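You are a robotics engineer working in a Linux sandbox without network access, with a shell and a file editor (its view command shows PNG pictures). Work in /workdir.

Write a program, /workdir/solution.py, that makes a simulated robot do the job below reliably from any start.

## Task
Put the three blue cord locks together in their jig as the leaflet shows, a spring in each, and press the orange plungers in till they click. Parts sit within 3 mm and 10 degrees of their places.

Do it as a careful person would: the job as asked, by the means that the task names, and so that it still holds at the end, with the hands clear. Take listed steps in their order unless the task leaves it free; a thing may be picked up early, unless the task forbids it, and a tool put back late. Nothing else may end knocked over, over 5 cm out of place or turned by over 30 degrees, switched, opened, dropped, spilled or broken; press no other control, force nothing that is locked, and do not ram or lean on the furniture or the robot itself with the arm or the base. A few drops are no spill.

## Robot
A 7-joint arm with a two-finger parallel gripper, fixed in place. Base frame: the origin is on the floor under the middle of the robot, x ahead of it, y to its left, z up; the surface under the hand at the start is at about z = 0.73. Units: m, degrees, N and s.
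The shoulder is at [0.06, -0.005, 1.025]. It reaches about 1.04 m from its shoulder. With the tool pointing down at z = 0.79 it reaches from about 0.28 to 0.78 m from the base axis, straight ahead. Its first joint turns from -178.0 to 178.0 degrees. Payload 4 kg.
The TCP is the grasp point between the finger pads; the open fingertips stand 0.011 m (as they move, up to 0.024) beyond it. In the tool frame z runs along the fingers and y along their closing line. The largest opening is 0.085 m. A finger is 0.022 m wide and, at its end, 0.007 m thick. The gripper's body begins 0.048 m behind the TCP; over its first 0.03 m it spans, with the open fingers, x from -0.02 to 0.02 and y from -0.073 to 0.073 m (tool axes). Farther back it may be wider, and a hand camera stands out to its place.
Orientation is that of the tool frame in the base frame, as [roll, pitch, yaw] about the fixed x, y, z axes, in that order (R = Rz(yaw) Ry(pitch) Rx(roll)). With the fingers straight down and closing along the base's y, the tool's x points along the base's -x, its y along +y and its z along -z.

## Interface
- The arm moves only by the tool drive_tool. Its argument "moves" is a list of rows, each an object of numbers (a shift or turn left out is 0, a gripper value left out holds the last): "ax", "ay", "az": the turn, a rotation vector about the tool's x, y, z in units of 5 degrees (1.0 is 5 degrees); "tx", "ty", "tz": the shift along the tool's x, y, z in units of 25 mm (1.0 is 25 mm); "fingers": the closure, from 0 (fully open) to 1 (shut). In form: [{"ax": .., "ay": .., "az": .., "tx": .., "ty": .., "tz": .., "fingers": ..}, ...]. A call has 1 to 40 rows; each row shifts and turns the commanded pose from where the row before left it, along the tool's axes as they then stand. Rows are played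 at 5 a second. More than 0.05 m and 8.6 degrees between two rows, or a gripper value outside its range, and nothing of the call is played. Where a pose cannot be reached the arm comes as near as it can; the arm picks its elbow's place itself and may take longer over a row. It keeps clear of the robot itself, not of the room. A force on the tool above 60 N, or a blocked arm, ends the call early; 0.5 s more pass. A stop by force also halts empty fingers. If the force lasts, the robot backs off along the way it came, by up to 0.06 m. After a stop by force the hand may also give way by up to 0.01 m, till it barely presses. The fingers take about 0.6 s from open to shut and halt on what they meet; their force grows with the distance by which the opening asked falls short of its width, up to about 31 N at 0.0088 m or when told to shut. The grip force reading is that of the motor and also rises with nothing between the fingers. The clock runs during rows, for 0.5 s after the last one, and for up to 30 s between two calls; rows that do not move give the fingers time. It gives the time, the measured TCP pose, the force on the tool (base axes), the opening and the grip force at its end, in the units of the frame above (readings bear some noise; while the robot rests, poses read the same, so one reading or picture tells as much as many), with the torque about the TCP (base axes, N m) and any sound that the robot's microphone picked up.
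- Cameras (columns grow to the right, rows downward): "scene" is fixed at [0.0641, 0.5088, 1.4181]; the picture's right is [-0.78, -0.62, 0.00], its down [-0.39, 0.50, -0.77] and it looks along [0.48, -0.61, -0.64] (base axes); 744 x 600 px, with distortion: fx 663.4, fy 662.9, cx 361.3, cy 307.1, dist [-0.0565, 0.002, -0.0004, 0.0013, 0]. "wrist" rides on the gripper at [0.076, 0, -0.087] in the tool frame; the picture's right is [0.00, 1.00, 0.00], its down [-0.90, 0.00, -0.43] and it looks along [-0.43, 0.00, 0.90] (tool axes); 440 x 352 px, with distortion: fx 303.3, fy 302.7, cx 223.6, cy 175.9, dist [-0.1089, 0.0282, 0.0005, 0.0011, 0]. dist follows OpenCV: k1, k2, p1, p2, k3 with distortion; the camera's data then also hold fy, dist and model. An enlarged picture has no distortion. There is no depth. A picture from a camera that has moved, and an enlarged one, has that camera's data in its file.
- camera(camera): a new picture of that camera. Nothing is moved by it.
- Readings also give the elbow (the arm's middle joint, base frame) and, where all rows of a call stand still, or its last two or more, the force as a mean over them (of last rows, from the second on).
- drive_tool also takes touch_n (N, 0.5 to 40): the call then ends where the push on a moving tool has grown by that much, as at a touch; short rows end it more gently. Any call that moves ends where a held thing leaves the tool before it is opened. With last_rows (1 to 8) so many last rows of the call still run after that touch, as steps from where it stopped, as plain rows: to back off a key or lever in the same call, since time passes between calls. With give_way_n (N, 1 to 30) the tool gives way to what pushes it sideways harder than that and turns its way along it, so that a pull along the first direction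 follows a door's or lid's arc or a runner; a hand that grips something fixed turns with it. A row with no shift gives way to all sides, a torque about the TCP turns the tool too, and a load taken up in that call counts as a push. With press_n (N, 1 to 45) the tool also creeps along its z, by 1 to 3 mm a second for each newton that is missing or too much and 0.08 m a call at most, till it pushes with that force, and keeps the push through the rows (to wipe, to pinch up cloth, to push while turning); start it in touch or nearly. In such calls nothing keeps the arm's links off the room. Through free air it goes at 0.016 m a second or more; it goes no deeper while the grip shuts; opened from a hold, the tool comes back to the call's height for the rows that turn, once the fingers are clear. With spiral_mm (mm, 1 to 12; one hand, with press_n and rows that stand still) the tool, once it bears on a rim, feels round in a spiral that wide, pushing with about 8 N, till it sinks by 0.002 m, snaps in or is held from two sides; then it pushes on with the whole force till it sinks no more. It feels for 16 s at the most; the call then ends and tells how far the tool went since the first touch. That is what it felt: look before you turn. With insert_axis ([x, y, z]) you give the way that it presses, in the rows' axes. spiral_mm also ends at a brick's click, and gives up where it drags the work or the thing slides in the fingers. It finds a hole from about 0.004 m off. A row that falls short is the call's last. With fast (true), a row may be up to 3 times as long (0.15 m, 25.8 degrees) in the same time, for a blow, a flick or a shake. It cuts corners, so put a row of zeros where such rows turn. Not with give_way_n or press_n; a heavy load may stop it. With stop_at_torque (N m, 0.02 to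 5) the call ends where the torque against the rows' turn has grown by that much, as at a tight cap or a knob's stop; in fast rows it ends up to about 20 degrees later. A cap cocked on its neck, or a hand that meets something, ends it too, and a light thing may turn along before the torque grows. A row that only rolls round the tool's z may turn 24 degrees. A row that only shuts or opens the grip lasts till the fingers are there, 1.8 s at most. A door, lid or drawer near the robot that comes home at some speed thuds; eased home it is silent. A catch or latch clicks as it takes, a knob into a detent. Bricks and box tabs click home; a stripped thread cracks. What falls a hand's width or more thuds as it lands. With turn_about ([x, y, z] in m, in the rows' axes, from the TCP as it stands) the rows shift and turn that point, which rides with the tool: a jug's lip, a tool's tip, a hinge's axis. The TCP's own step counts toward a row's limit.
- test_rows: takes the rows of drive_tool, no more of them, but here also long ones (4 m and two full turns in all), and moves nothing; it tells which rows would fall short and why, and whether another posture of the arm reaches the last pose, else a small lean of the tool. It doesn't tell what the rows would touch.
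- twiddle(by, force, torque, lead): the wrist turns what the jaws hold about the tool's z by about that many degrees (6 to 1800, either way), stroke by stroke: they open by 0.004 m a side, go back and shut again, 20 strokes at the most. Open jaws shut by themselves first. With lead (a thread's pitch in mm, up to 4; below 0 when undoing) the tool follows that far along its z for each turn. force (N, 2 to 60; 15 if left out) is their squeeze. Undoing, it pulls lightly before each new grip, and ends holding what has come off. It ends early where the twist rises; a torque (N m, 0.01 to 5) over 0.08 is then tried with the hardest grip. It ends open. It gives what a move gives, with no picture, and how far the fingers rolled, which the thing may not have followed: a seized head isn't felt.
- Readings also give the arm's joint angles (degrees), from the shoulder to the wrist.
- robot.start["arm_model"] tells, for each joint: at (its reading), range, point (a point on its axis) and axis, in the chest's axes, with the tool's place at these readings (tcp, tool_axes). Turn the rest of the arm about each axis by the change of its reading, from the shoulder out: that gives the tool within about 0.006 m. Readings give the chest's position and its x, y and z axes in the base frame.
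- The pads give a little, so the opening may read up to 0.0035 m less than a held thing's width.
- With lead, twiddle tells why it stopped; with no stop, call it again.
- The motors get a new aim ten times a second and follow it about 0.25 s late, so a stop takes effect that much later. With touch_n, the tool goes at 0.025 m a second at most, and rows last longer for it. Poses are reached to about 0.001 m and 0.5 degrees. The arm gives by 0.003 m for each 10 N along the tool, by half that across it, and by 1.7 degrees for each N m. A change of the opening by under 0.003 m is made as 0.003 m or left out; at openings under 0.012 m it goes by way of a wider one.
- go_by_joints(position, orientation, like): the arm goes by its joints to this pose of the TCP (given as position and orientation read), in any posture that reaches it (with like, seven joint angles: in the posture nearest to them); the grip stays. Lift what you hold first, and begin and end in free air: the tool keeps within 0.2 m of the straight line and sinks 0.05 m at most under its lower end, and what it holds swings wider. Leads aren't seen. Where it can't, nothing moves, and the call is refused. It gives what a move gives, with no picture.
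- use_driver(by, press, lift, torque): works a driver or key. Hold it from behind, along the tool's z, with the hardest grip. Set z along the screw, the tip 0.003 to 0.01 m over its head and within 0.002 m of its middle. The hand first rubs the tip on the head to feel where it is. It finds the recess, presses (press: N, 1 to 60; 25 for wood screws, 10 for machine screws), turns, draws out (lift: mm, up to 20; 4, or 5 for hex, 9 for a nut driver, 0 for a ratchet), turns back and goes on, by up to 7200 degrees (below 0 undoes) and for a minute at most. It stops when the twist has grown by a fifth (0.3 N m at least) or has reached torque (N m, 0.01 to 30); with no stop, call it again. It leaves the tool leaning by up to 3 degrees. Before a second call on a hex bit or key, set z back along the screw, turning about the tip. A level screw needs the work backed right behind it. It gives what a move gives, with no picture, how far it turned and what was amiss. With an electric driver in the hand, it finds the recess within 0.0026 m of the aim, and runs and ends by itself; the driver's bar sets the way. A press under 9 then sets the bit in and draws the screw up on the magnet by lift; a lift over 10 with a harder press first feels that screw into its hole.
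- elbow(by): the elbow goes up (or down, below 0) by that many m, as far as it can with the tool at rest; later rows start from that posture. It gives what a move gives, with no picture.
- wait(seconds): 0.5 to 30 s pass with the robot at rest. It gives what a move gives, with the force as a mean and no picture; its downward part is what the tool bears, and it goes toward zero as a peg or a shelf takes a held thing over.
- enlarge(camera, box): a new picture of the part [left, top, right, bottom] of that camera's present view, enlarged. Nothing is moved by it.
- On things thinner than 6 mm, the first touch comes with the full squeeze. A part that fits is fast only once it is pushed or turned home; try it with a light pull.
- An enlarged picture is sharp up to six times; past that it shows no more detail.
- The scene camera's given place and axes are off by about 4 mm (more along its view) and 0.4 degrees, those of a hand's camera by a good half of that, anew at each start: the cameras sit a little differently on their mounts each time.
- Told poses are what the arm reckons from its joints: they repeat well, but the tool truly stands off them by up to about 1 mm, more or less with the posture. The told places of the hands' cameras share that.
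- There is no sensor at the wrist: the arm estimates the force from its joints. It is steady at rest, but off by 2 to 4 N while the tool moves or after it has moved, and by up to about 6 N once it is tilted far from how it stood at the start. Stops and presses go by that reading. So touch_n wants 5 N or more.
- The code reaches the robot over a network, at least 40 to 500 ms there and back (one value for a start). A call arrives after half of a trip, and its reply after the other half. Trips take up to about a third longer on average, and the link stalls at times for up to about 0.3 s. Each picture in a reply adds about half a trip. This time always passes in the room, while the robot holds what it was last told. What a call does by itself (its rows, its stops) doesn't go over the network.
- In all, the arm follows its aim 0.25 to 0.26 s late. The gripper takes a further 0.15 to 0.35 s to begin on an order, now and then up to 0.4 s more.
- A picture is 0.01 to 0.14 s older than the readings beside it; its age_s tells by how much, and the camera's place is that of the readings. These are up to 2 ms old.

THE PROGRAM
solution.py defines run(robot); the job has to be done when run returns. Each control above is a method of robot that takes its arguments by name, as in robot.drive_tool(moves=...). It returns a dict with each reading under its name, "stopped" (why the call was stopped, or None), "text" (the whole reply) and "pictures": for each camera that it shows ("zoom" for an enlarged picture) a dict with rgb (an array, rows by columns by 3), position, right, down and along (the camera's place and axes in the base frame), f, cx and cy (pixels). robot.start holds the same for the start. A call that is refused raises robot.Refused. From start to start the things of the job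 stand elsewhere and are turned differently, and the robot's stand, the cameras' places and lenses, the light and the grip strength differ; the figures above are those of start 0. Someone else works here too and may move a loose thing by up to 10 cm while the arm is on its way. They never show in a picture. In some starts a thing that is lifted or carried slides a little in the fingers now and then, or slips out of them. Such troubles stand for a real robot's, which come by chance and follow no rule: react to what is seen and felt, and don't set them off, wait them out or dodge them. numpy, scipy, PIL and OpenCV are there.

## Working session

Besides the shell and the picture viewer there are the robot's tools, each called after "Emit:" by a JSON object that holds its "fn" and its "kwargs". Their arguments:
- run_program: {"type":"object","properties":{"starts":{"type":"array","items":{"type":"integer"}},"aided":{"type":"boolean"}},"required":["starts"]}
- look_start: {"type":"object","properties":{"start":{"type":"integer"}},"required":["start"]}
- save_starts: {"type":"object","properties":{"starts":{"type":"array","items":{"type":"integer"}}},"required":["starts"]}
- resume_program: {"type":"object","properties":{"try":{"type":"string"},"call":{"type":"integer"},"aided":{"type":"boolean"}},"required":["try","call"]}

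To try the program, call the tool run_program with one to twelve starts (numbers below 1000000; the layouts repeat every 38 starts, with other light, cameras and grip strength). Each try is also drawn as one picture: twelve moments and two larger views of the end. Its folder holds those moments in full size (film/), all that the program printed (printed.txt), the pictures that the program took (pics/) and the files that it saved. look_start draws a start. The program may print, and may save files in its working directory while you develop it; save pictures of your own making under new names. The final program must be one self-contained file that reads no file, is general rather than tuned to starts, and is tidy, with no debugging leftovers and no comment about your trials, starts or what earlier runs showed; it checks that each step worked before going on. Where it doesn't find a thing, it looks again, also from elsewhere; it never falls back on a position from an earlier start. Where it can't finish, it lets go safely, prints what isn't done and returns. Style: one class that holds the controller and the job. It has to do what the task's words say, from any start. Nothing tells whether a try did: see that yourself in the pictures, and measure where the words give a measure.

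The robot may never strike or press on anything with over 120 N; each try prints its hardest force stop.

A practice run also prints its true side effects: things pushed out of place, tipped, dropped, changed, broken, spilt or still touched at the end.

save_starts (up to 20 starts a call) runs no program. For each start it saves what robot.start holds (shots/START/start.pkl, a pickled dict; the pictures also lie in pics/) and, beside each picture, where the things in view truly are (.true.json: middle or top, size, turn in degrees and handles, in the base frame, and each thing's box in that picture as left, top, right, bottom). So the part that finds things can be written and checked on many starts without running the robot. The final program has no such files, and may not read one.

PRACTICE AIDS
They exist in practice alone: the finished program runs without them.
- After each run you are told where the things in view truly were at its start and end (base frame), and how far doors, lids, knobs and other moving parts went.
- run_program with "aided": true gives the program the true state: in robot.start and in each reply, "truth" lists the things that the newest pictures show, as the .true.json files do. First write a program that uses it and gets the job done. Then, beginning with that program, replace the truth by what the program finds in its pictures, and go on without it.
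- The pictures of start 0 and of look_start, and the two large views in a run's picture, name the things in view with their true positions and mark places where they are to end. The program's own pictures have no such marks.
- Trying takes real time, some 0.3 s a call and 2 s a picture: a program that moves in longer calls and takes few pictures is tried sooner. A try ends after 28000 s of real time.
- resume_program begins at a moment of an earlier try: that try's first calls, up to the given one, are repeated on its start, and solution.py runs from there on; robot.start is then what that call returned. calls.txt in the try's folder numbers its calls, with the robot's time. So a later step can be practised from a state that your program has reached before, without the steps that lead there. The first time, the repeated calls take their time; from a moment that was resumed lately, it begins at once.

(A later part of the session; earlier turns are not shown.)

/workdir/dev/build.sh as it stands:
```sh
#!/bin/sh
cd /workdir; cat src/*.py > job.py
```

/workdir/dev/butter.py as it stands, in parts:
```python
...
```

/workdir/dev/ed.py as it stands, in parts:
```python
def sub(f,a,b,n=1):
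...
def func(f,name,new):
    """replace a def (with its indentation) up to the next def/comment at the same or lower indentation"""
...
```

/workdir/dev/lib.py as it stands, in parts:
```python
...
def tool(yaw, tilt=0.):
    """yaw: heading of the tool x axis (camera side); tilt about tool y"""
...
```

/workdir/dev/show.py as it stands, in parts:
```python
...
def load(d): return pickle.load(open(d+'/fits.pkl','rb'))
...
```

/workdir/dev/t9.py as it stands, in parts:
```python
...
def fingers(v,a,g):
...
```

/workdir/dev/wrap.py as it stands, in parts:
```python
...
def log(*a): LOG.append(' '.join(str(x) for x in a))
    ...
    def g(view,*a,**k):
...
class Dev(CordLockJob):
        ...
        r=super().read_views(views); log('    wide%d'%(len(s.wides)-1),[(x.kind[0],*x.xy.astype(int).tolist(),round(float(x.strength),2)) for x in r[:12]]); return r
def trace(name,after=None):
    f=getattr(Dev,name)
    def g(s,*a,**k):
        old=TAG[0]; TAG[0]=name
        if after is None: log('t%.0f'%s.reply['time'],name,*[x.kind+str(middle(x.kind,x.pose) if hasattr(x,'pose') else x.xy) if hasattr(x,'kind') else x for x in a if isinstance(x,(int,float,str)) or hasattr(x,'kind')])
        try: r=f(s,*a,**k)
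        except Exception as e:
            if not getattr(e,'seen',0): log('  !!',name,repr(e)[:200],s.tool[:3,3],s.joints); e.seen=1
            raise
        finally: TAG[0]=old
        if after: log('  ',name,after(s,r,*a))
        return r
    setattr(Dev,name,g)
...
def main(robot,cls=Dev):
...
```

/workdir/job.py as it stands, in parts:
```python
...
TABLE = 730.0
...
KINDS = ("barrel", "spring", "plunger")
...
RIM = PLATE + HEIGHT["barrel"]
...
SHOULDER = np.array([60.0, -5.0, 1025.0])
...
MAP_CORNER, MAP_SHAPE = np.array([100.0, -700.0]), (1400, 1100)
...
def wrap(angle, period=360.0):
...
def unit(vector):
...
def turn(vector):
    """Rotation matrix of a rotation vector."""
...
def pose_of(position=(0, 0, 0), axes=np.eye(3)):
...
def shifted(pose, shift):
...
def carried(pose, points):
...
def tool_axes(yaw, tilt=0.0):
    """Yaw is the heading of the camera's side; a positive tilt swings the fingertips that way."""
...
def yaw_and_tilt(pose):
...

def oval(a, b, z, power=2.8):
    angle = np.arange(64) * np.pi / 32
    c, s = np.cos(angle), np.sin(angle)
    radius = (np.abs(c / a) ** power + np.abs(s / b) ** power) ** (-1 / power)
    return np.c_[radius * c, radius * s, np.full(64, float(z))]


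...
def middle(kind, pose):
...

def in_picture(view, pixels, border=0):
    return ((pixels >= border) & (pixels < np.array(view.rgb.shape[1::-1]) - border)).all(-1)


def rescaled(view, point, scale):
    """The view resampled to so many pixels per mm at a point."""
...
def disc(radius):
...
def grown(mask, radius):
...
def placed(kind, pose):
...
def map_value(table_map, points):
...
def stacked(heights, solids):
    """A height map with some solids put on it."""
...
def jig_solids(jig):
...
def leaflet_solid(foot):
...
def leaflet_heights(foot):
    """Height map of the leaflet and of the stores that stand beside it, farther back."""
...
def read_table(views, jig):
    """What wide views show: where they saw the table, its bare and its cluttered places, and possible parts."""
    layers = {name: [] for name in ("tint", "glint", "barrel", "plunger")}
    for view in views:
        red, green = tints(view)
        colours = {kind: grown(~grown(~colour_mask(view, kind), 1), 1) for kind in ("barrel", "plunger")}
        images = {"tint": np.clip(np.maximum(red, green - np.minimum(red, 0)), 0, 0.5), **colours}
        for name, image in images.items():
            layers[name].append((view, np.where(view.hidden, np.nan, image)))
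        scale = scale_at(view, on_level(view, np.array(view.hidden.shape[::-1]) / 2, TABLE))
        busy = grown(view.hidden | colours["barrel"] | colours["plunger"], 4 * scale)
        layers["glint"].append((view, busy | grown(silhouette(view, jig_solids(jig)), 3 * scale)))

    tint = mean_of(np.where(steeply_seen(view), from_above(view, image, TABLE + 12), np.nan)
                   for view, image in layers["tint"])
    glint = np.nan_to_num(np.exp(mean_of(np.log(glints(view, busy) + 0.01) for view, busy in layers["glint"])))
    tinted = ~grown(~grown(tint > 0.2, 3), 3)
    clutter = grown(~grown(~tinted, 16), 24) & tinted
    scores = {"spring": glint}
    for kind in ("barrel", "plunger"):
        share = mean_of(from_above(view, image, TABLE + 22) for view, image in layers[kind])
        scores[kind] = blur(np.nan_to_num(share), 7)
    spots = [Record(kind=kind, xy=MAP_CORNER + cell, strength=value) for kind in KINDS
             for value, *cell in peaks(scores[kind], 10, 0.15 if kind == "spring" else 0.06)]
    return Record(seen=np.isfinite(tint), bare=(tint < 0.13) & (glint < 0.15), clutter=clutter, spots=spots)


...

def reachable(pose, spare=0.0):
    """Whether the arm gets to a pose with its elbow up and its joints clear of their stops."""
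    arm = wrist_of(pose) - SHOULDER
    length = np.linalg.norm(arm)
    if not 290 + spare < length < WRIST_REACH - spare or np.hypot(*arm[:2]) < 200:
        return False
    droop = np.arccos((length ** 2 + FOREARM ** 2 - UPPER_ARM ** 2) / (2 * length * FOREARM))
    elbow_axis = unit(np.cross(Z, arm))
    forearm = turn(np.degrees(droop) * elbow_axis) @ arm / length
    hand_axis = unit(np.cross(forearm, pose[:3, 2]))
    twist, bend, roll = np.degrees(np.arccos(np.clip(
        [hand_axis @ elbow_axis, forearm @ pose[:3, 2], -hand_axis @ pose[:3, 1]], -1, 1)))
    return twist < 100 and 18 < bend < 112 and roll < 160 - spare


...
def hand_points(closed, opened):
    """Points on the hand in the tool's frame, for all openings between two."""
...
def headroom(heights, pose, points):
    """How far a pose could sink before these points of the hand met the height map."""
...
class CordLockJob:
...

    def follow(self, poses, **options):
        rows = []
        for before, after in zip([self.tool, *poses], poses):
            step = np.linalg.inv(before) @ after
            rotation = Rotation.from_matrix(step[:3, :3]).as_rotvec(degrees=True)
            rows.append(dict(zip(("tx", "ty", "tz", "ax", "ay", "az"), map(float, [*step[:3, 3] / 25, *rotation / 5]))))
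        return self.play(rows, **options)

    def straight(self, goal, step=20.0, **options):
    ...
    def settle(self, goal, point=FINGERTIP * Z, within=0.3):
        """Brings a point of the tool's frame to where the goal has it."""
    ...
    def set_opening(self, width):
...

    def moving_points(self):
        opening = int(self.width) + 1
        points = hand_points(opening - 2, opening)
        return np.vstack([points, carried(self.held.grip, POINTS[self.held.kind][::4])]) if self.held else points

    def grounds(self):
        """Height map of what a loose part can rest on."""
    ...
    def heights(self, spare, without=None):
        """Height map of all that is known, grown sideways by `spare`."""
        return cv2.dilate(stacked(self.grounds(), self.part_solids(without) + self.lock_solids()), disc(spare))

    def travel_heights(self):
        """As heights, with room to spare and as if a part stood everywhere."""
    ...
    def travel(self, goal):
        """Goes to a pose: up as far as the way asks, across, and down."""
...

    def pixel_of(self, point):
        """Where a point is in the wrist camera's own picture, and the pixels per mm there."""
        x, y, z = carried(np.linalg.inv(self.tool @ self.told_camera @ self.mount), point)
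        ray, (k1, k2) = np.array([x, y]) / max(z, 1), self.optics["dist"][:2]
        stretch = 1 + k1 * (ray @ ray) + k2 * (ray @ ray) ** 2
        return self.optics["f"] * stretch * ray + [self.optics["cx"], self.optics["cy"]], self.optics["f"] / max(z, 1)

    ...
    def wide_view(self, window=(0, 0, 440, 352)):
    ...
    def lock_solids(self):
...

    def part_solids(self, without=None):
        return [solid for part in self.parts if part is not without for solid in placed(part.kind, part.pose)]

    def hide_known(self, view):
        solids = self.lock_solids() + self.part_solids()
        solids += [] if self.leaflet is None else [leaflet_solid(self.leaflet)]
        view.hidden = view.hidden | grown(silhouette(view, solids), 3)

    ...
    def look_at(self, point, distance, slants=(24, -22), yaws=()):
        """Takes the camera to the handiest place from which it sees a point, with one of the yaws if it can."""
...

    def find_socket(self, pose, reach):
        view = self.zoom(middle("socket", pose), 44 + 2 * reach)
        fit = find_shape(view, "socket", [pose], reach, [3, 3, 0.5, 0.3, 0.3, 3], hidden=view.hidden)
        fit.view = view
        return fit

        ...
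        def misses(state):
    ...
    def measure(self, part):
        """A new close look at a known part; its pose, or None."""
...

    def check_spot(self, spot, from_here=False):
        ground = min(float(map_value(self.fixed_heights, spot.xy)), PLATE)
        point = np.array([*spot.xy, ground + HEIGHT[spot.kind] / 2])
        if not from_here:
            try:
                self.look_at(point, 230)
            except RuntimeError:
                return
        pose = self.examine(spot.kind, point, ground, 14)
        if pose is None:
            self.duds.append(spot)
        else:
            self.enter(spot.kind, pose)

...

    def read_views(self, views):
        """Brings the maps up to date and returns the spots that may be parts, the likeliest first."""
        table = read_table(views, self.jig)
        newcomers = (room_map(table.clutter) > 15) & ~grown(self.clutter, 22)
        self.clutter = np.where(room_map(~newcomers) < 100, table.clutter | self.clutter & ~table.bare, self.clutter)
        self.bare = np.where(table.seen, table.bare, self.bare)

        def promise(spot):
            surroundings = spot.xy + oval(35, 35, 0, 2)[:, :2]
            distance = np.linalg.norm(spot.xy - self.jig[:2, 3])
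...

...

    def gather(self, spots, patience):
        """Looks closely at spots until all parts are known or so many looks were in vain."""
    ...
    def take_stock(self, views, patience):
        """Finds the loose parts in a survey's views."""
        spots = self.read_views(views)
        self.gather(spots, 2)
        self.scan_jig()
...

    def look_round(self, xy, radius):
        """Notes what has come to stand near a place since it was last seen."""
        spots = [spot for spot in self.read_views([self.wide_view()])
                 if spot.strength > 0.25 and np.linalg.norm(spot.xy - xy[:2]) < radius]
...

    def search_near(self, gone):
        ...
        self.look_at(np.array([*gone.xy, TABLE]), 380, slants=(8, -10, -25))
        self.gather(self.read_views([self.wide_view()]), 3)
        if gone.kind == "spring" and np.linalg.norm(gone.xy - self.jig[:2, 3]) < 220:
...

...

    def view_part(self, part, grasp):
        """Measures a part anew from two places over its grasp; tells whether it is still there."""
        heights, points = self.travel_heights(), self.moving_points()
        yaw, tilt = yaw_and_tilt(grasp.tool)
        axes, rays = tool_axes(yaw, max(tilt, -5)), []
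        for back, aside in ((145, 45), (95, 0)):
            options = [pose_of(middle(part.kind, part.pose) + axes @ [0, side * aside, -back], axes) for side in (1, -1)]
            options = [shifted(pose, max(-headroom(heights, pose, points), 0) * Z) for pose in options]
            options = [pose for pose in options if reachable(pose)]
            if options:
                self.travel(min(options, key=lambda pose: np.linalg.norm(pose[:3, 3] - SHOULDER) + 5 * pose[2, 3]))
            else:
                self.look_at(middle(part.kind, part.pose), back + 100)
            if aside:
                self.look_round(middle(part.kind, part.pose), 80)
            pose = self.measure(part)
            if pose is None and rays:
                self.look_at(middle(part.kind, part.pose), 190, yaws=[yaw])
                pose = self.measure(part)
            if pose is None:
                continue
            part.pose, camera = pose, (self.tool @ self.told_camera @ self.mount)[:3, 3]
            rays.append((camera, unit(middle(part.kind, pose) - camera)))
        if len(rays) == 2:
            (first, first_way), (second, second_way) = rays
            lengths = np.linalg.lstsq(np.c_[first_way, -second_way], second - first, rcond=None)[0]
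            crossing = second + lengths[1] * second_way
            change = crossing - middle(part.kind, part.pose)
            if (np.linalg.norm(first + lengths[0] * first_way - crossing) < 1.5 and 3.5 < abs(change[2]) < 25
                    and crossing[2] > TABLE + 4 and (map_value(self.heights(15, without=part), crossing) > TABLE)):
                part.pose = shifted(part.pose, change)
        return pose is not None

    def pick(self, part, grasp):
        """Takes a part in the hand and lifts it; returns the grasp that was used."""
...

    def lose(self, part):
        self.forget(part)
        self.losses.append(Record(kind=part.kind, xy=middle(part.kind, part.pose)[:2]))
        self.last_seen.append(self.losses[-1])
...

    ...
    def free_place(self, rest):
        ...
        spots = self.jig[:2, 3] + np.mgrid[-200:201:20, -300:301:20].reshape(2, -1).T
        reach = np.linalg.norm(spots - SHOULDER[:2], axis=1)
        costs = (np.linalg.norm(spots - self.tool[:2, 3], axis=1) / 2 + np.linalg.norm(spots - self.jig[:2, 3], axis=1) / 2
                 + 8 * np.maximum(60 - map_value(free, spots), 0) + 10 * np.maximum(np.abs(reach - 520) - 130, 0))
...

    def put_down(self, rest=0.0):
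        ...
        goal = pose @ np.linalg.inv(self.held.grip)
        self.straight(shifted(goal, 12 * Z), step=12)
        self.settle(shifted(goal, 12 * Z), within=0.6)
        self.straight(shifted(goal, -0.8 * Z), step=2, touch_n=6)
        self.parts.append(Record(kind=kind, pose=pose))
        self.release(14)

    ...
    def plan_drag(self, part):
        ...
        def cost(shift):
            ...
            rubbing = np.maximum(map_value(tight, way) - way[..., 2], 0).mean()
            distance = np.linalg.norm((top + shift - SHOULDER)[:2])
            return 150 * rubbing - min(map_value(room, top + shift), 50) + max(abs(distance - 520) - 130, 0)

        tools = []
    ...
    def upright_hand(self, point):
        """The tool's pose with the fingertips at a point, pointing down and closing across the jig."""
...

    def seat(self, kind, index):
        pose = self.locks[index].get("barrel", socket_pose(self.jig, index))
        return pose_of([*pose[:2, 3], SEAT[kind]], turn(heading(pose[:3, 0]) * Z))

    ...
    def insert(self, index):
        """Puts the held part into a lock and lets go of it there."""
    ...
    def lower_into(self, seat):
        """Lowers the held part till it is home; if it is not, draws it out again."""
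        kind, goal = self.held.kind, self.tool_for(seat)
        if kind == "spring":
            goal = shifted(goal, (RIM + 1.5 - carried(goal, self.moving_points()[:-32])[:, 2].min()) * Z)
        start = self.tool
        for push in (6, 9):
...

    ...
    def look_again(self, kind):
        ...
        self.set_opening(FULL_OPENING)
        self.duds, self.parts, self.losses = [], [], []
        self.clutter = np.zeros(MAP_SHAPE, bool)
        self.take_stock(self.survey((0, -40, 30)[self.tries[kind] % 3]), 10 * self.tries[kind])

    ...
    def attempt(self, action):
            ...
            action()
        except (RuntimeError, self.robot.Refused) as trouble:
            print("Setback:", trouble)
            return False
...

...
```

View /tmp/m.png

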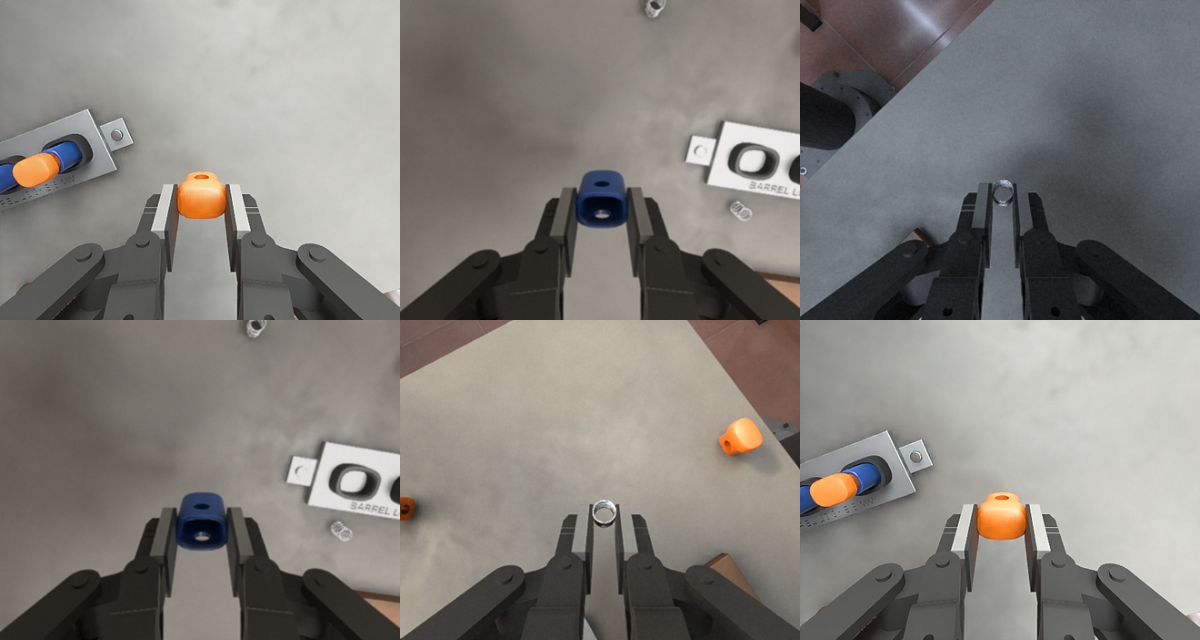

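```bash
cd /workdir && cp /tmp/src_022/c_survey.py src/c_survey.py && python3 - <<'E'
import sys; sys.path.insert(0,'dev')
from ed import *
sub('c','''    """What wide views show: where they saw the table, its bare and its cluttered places, and possible parts."""
''','''    """What wide views show: the table's bare and its cluttered places, and spots that may be parts."""
''')
sub('c','Record(seen=np.isfinite(tint), bare=','Record(bare=')
sub('e','''        solids = self.lock_solids() + self.part_solids()
        solids += [] if self.leaflet is None else [leaflet_solid(self.leaflet)]
''','''        solids = self.lock_solids() + ([] if self.leaflet is None else [leaflet_solid(self.leaflet)])
''')
sub('e','''    def part_solids(self, without=None):
        return [solid for part in self.parts if part is not without for solid in placed(part.kind, part.pose)]

''','')
sub('e','''        return cv2.dilate(stacked(self.grounds(), self.part_solids(without) + self.lock_solids()), disc(spare))
''','''        solids = [solid for part in self.parts if part is not without for solid in placed(part.kind, part.pose)]
        return cv2.dilate(stacked(self.grounds(), solids + self.lock_solids()), disc(spare))
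''')
sub('e','''        self.duds, self.parts, self.losses = [], [], []
        self.clutter = np.zeros(MAP_SHAPE, bool)
''','''        self.duds, self.parts, self.losses = [], [], []
''')
func('e','read_views','''    def ranked(self, spots):
        """The spots that may be parts, the likeliest first."""
        def promise(spot):
            surroundings = spot.xy + oval(35, 35, 0, 2)[:, :2]
            distance = np.linalg.norm(spot.xy - self.jig[:2, 3])
            openness = 0.3 + map_value(self.bare, surroundings).mean()
            return spot.strength * openness / (1 + 2 * map_value(cluttered, spot.xy)) / (1 + (distance / 350) ** 4)

        cluttered = ~grown(~self.clutter, 4)
        return sorted(spots, key=promise, reverse=True)

    def spots_in_view(self):
        return self.ranked(read_table([self.wide_view()], self.jig).spots)
''')
sub('e','''        """Finds the loose parts in a survey's views."""
        spots = self.read_views(views)
''','''        """Maps the table and finds the loose parts from a survey's views."""
        table = read_table(views, self.jig)
        self.clutter, self.bare = table.clutter, table.bare
        spots = self.ranked(table.spots)
''')
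sub('e','for spot in self.read_views([self.wide_view()])','for spot in self.spots_in_view()')
sub('e','self.gather(self.read_views([self.wide_view()]), 3)','self.gather(self.spots_in_view(), 3)')
sub('e','''        self.straight(shifted(goal, 12 * Z), step=12)
        self.settle(shifted(goal, 12 * Z), within=0.6)
        self.straight(shifted(goal, -0.8 * Z), step=2, touch_n=6)
''','''        self.straight(shifted(goal, 22 * Z), step=12)
        self.settle(shifted(goal, 22 * Z), within=0.6)
        self.straight(shifted(goal, -0.8 * Z), step=2, touch_n=6)
''')
w=open('dev/wrap.py').read()
a=w.index('    def read_views'); b=w.index('def trace')
w=w[:a]+'''    def ranked(s,spots):
        r=super().ranked(spots); log('    wide%d'%(len(s.wides)-1),[(x.kind[0],*x.xy.astype(int).tolist(),round(float(x.strength),2)) for x in r[:12]]); return r
_rt=job.read_table
def _read_table(views,jig):
    Dev.wides.append([dict(rgb=v.rgb.astype(np.uint8),camera=v.camera,lens=v.lens,hidden=np.packbits(v.hidden)) for v in views]); return _rt(views,jig)
job.read_table=_read_table
'''+w[b:]
open('dev/wrap.py','w').write(w)
E
dev/build.sh; grep -n "read_views" job.py; grep -A14 "t492 search_near" runs/024_start1/log.txt | cut -c1-220
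```

```text
t492 search_near spring[453.5 -25.1]
    wide12 [('p', 572, -3, 0.69), ('p', 489, 86, 0.7), ('p', 553, -196, 0.58), ('s', 362, -18, 0.37), ('s', 494, -62, 0.26), ('s', 533, 45, 0.21), ('s', 501, -17, 0.24), ('s', 569, 12, 0.17), ('s', 459, -21, 0.21), ('s',
t497 check_spot spring[362. -18.]
    #88 check_spot spring 0.20 [366.9 -11.2 730. ] ax[0.0, 0.0, 1.0] h60
t501 check_spot spring[494. -62.]
    #89 check_spot spring 0.45 [494.5 -68.4 730. ] ax[0.0, 0.0, 1.0] h-150
t505 check_spot spring[533.  45.]
    #90 check_spot spring 0.39 [528.3  56.2 736. ] ax[-0.16, -0.99, 0.0] h-9
t508 scan_jig
    #91 scan_jig spring 0.00 [650.6 -31.2 744. ] ax[0.99, -0.1, 0.0] h-96
    #92 scan_jig spring 0.59 [669.9 -28.3 744. ] ax[1.0, -0.0, 0.0] h-90
    #93 scan_jig spring 0.58 [670.7 -33.2 736. ] ax[1.0, -0.0, 0.0] h-90
    #94 scan_jig spring 0.59 [668.6 -21.  756. ] ax[1.0, -0.0, 0.0] h-90
    #95 scan_jig spring 0.59 [670.3  26.3 744. ] ax[1.0, -0.0, 0.0] h-90
    #96 scan_jig spring 0.58 [671.1  21.2 736. ] ax[1.0, -0.0, 0.0] h-90
```

```bash
cd /workdir; tail -3 runs/024_start31/calls.txt; grep calibrate runs/024_start31/log.txt | tail -1
```

```text
371 508.3 s drive_tool
372 509.5 s drive_tool
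373 511.5 s drive_tool
   calibrate (True, '[707.5  79.7 738. ] ax[0.0, 0.0, 1.0] h90', array([ 0.2, -1.5, -4.6]), [-0.08, -0.08, 0.0], 'leaflet', '[851.1 136.5 730. ] ax[0.0, 0.0, 1.0] h-1')
```

```bash
cd /workdir && cat > dev/exp_pull.py <<'E'
import sys
sys.path.insert(0,'/workdir/dev')
from wrap import *
import pickle
class Exp(Dev):
    def run(s):
        D=pickle.load(open('/workdir/runs/024_start31/fits.pkl','rb'))
        s.jig,s.leaflet=D['jig'],D['leaflet']; s.fixed_heights=stacked(leaflet_heights(s.leaflet),jig_solids(s.jig))
        s.mount=pose_of([.2,-1.5,-4.6],turn([-.08,-.08,0]))
        for i in range(3):
            for k in KINDS: s.locks[i][k]=s.seat(k,i)
        s.set_opening(85); s.look_at(carried(s.leaflet,[70,0,125]),330,[50,40,30]); s.wide_view()
        s.set_opening(36); g=s.upright_hand(carried(s.seat('plunger',1),23.5*Z)); s.travel(shifted(g,25*Z)); s.straight(g,step=4,touch_n=8); s.settle(g)
        s.set_opening(0); print('w',s.width); s.straight(shifted(s.tool,30*Z),step=2,touch_n=8); print(s.tool[:3,3]-g[:3,3],s.force,s.width)
        s.robot.wait(seconds=1)
def run(robot):
    robot.start['pictures']['wrist']=robot.camera(camera='wrist')['pictures']['wrist']
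    main(robot,Exp)
E
cp dev/exp_pull.py solution.py
```

```text
(no output)
```

Emit:
{"fn": "resume_program", "kwargs": {"try": "024_start31", "call": 373}}

```text
start 31: the program ran to its end; ended at 538 s after 13 calls; force stops 0; side effects: bl plunger2 is still touched; picture: runs/025_start31/film.png
truly, at the start (base frame, m): lock barrel middle [0.67, 0.113, 0.748], turned 86.0 degrees; barrel spring middle [0.568, -0.166, 0.738], turned -162.0 degrees; lock barrel middle [0.77, 0.255, 0.748], turned -52.0 degrees; barrel spring middle [0.747, 0.124, 0.738], turned 178.0 degrees; lock barrel middle [0.547, 0.292, 0.748], turned -158.0 degrees; barrel spring middle [0.723, -0.034, 0.738], turned 74.0 degrees; barrel plunger middle [0.693, 0.28, 0.746], turned -26.0 degrees; barrel plunger middle [0.73, 0.182, 0.746], turned 6.0 degrees; barrel plunger middle [0.765, -0.047, 0.746], turned -160.0 degrees; peg block middle [0.578, 0.08, 0.739], turned -90.0 degrees; barrel lock leaflet middle [0.946, 0.141, 0.863], turned -92.0 degrees
truly, at the end (base frame, m): lock barrel middle [0.708, 0.025, 0.756], turned 90.0 degrees; lock barrel middle [0.708, 0.136, 0.756], turned -90.0 degrees; lock barrel middle [0.708, 0.081, 0.786], turned -89.0 degrees; barrel plunger middle [0.708, 0.136, 0.773], turned -90.0 degrees; barrel plunger middle [0.708, 0.025, 0.773], turned 90.0 degrees; barrel plunger middle [0.707, 0.081, 0.803], turned -88.0 degrees; peg block middle [0.578, 0.08, 0.739], turned -90.0 degrees; barrel lock leaflet middle [0.946, 0.141, 0.863], turned -92.0 degrees; box of d rings middle [1.018, -0.132, 0.83], turned -87.0 degrees; box of cord ends middle [1.018, -0.132, 0.79], turned -92.0 degrees; box of barrels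 middle [1.018, -0.132, 0.75], turned -90.0 degrees; red buckle socket middle [0.683, 0.498, 0.736], turned -82.0 degrees
w 18.9
[-0.2  0.1 31.2] [ 0.  -2.7  0.8] 18.9
end t537 real 33 cpu 1
```

```bash
cd /workdir && ls runs/025_start31/pics | tail; python3 - <<'E'
import cv2,glob
f=sorted(glob.glob('/workdir/runs/025_start31/pics/*zoom*.png'))[-1]; im=cv2.imread(f); print(f,im.shape); cv2.imwrite('/tmp/m.png',im)
E
```

```text
415_wrist.json
415_wrist.png
418_zoom.json
418_zoom.png
/workdir/runs/025_start31/pics/418_zoom.png (351, 440, 3)
```

View /tmp/m.png

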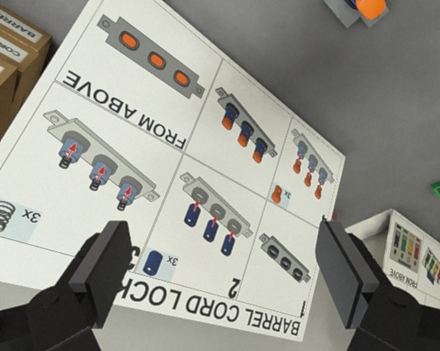

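```bash
cd /workdir && awk 'length>120{print FILENAME": "FNR": "$0}' src/*.py; python3 -m pyflakes job.py 2>&1 | head; python3 - <<'E'
import re,ast
s=open('/workdir/job.py').read(); t=ast.parse(s)
names=[n.name for n in ast.walk(t) if isinstance(n,ast.FunctionDef)]+[x.id for n in t.body if isinstance(n,ast.Assign) for tg in n.targets for x in ast.walk(tg) if isinstance(x,ast.Name)]
print([ (n,len(re.findall(r'\b'+n+r'\b',s))) for n in names if len(re.findall(r'\b'+n+r'\b',s))<2])
print([n.name for n in ast.walk(t) if isinstance(n,ast.FunctionDef) and not ast.get_docstring(n) and n.end_lineno-n.lineno>5])
print(len(s.splitlines()))
E
cat dev/build.sh
```

```text
src/e_job.py: 423:             options = [pose_of(middle(part.kind, part.pose) + axes @ [0, side * aside, -back], axes) for side in (1, -1)]
src/e_job.py: 479:         self.held = Record(kind=part.kind, grip=grip, first_grip=grip, width=grasp.width, tilt=yaw_and_tilt(self.tool)[1])
src/e_job.py: 525:         costs = (np.linalg.norm(spots - self.tool[:2, 3], axis=1) / 2 + np.linalg.norm(spots - self.jig[:2, 3], axis=1) / 2
python3.13: No module named pyflakes
[('in_picture', 1), ('__init__', 1)]
['__init__', 'take_readings', 'follow', 'check_spot', 'report', 'misses']
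1650
#!/bin/sh
cd /workdir; cat src/*.py > job.py
```

```bash
cd /workdir && python3 - <<'E'
import sys,re; sys.path.insert(0,'dev')
from ed import *
sub('b','''def in_picture(view, pixels, border=0):
    return ((pixels >= border) & (pixels < np.array(view.rgb.shape[1::-1]) - border)).all(-1)


''','')
sub('a','''def oval(a, b, z, power=2.8):
''','''def crossing(first, second):
    """Where the second of two rays (origin, direction) comes nearest to the first, and by how much it misses."""
    lengths = np.linalg.lstsq(np.c_[first[1], -second[1]], second[0] - first[0], rcond=None)[0]
    point = second[0] + lengths[1] * second[1]
    return point, np.linalg.norm(first[0] + lengths[0] * first[1] - point)


def oval(a, b, z, power=2.8):
    """Points round a level superellipse with the half axes a and b."""
''')
func('e','view_part','''    def view_part(self, part, grasp):
        """Measures a part anew from two places over its grasp; tells whether it is still there."""
        heights, points = self.travel_heights(), self.moving_points()
        yaw, tilt = yaw_and_tilt(grasp.tool)
        axes, rays = tool_axes(yaw, max(tilt, -5)), []
        for back, aside in ((145, 45), (95, 0)):
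            centre = middle(part.kind, part.pose)
            options = [pose_of(centre + axes @ [0, side * aside, -back], axes) for side in (1, -1)]
            options = [shifted(pose, max(-headroom(heights, pose, points), 0) * Z) for pose in options]
            options = [pose for pose in options if reachable(pose)]
            if options:
                self.travel(min(options, key=lambda pose: np.linalg.norm(pose[:3, 3] - SHOULDER) + 5 * pose[2, 3]))
            else:
                self.look_at(centre, back + 100)
            if aside:
                self.look_round(centre, 80)
            pose = self.measure(part)
            if pose is None and rays:
                self.look_at(centre, 190, yaws=[yaw])
                pose = self.measure(part)
            if pose is not None:
                part.pose, camera = pose, self.camera_pose()[:3, 3]
                rays.append((camera, unit(middle(part.kind, pose) - camera)))
        if len(rays) == 2:
            self.correct_height(part, *crossing(*rays))
        return pose is not None

    def correct_height(self, part, point, miss):
        """Moves a part that may be propped on something to where two lines of sight to it cross."""
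        change = point - middle(part.kind, part.pose)
        beside_something = map_value(self.heights(15, without=part), point) > TABLE
        if beside_something and miss < 1.5 and 3.5 < abs(change[2]) < 25 and point[2] > TABLE + 4:
            part.pose = shifted(part.pose, change)
''')
sub('e','''    def pixel_of(self, point):
''','''    def camera_pose(self):
        return self.tool @ self.told_camera @ self.mount

    def pixel_of(self, point):
''')
sub('e','carried(np.linalg.inv(self.tool @ self.told_camera @ self.mount), point)','carried(np.linalg.inv(self.camera_pose()), point)')
sub('e','''        self.held = Record(kind=part.kind, grip=grip, first_grip=grip, width=grasp.width, tilt=yaw_and_tilt(self.tool)[1])
''','''        self.held = Record(kind=part.kind, grip=grip, first_grip=grip, width=grasp.width,
                           tilt=yaw_and_tilt(self.tool)[1])
''')
sub('e','''        costs = (np.linalg.norm(spots - self.tool[:2, 3], axis=1) / 2 + np.linalg.norm(spots - self.jig[:2, 3], axis=1) / 2
                 + 8 * np.maximum(60 - map_value(free, spots), 0) + 10 * np.maximum(np.abs(reach - 520) - 130, 0))
''','''        way = np.linalg.norm(spots - self.tool[:2, 3], axis=1) + np.linalg.norm(spots - self.jig[:2, 3], axis=1)
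        costs = way / 2 + 8 * np.maximum(60 - map_value(free, spots), 0) + 10 * awkwardness(spots)
''')
sub('e','''        reach = np.linalg.norm(spots - SHOULDER[:2], axis=1)
''','')
sub('e','''            distance = np.linalg.norm((top + shift - SHOULDER)[:2])
            return 150 * rubbing - min(map_value(room, top + shift), 50) + max(abs(distance - 520) - 130, 0)
''','''            return 150 * rubbing - min(map_value(room, top + shift), 50) + awkwardness(top + shift)
''')
sub('d','''def reachable(pose, spare=0.0):
''','''def awkwardness(points):
    """How far points on the table lie outside the ring in which the hand can turn and tilt freely."""
    return np.maximum(np.abs(np.linalg.norm(points[..., :2] - SHOULDER[:2], axis=-1) - 520) - 130, 0)


def reachable(pose, spare=0.0):
''')
sub('e','''    def follow(self, poses, **options):
''','''    def follow(self, poses, **options):
        """Plays one row for each pose; tells whether the move was stopped."""
''')
sub('e','''    def check_spot(self, spot, from_here=False):
''','''    def check_spot(self, spot, from_here=False):
        """Looks closely at a spot and notes it as a part or as a dud."""
''')
sub('e','''        except (RuntimeError, self.robot.Refused) as trouble:
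''','''        except (RuntimeError, ValueError, cv2.error, self.robot.Refused) as trouble:
''')
sub('e','''    def moving_points(self):
''','''    def moving_points(self):
        """Points on the hand and on what it holds, in the tool's frame."""
''')
sub('e','''            goal = shifted(goal, (RIM + 1.5 - carried(goal, self.moving_points()[:-32])[:, 2].min()) * Z)
''','''            fingers = carried(goal, hand_points(self.held.width, self.held.width))
            goal = shifted(goal, (RIM + 1.5 - fingers[:, 2].min()) * Z)
''')
sub('e','''        """Lowers the held part till it is home; if it is not, draws it out again."""
''','''        """Lowers the held part till it is home, or a spring as far as the fingers can go; else draws it out."""
''')
sub('e','''    def seat(self, kind, index):
''','''    def seat(self, kind, index):
        """The pose in which a part belongs in a lock."""
''')
sub('e','''    def lose(self, part):
''','''    def lose(self, part):
        """Gives up on the known place of a part, so that it is looked for."""
''')
sub('e','''    def find_socket(self, pose, reach):
''','''    def find_socket(self, pose, reach):
        """The fit of a socket near a pose, with the view that it was made in."""
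''')
E
dev/build.sh; awk 'length>120{print FILENAME": "FNR": "$0}' src/*.py; python3 -c "import job"; grep -n "^def \|^class " job.py | wc -l; sed -i 's/^SEED=0/SEED=5/' dev/butter.py; cp dev/butter.py solution.py
```

```text
79
```

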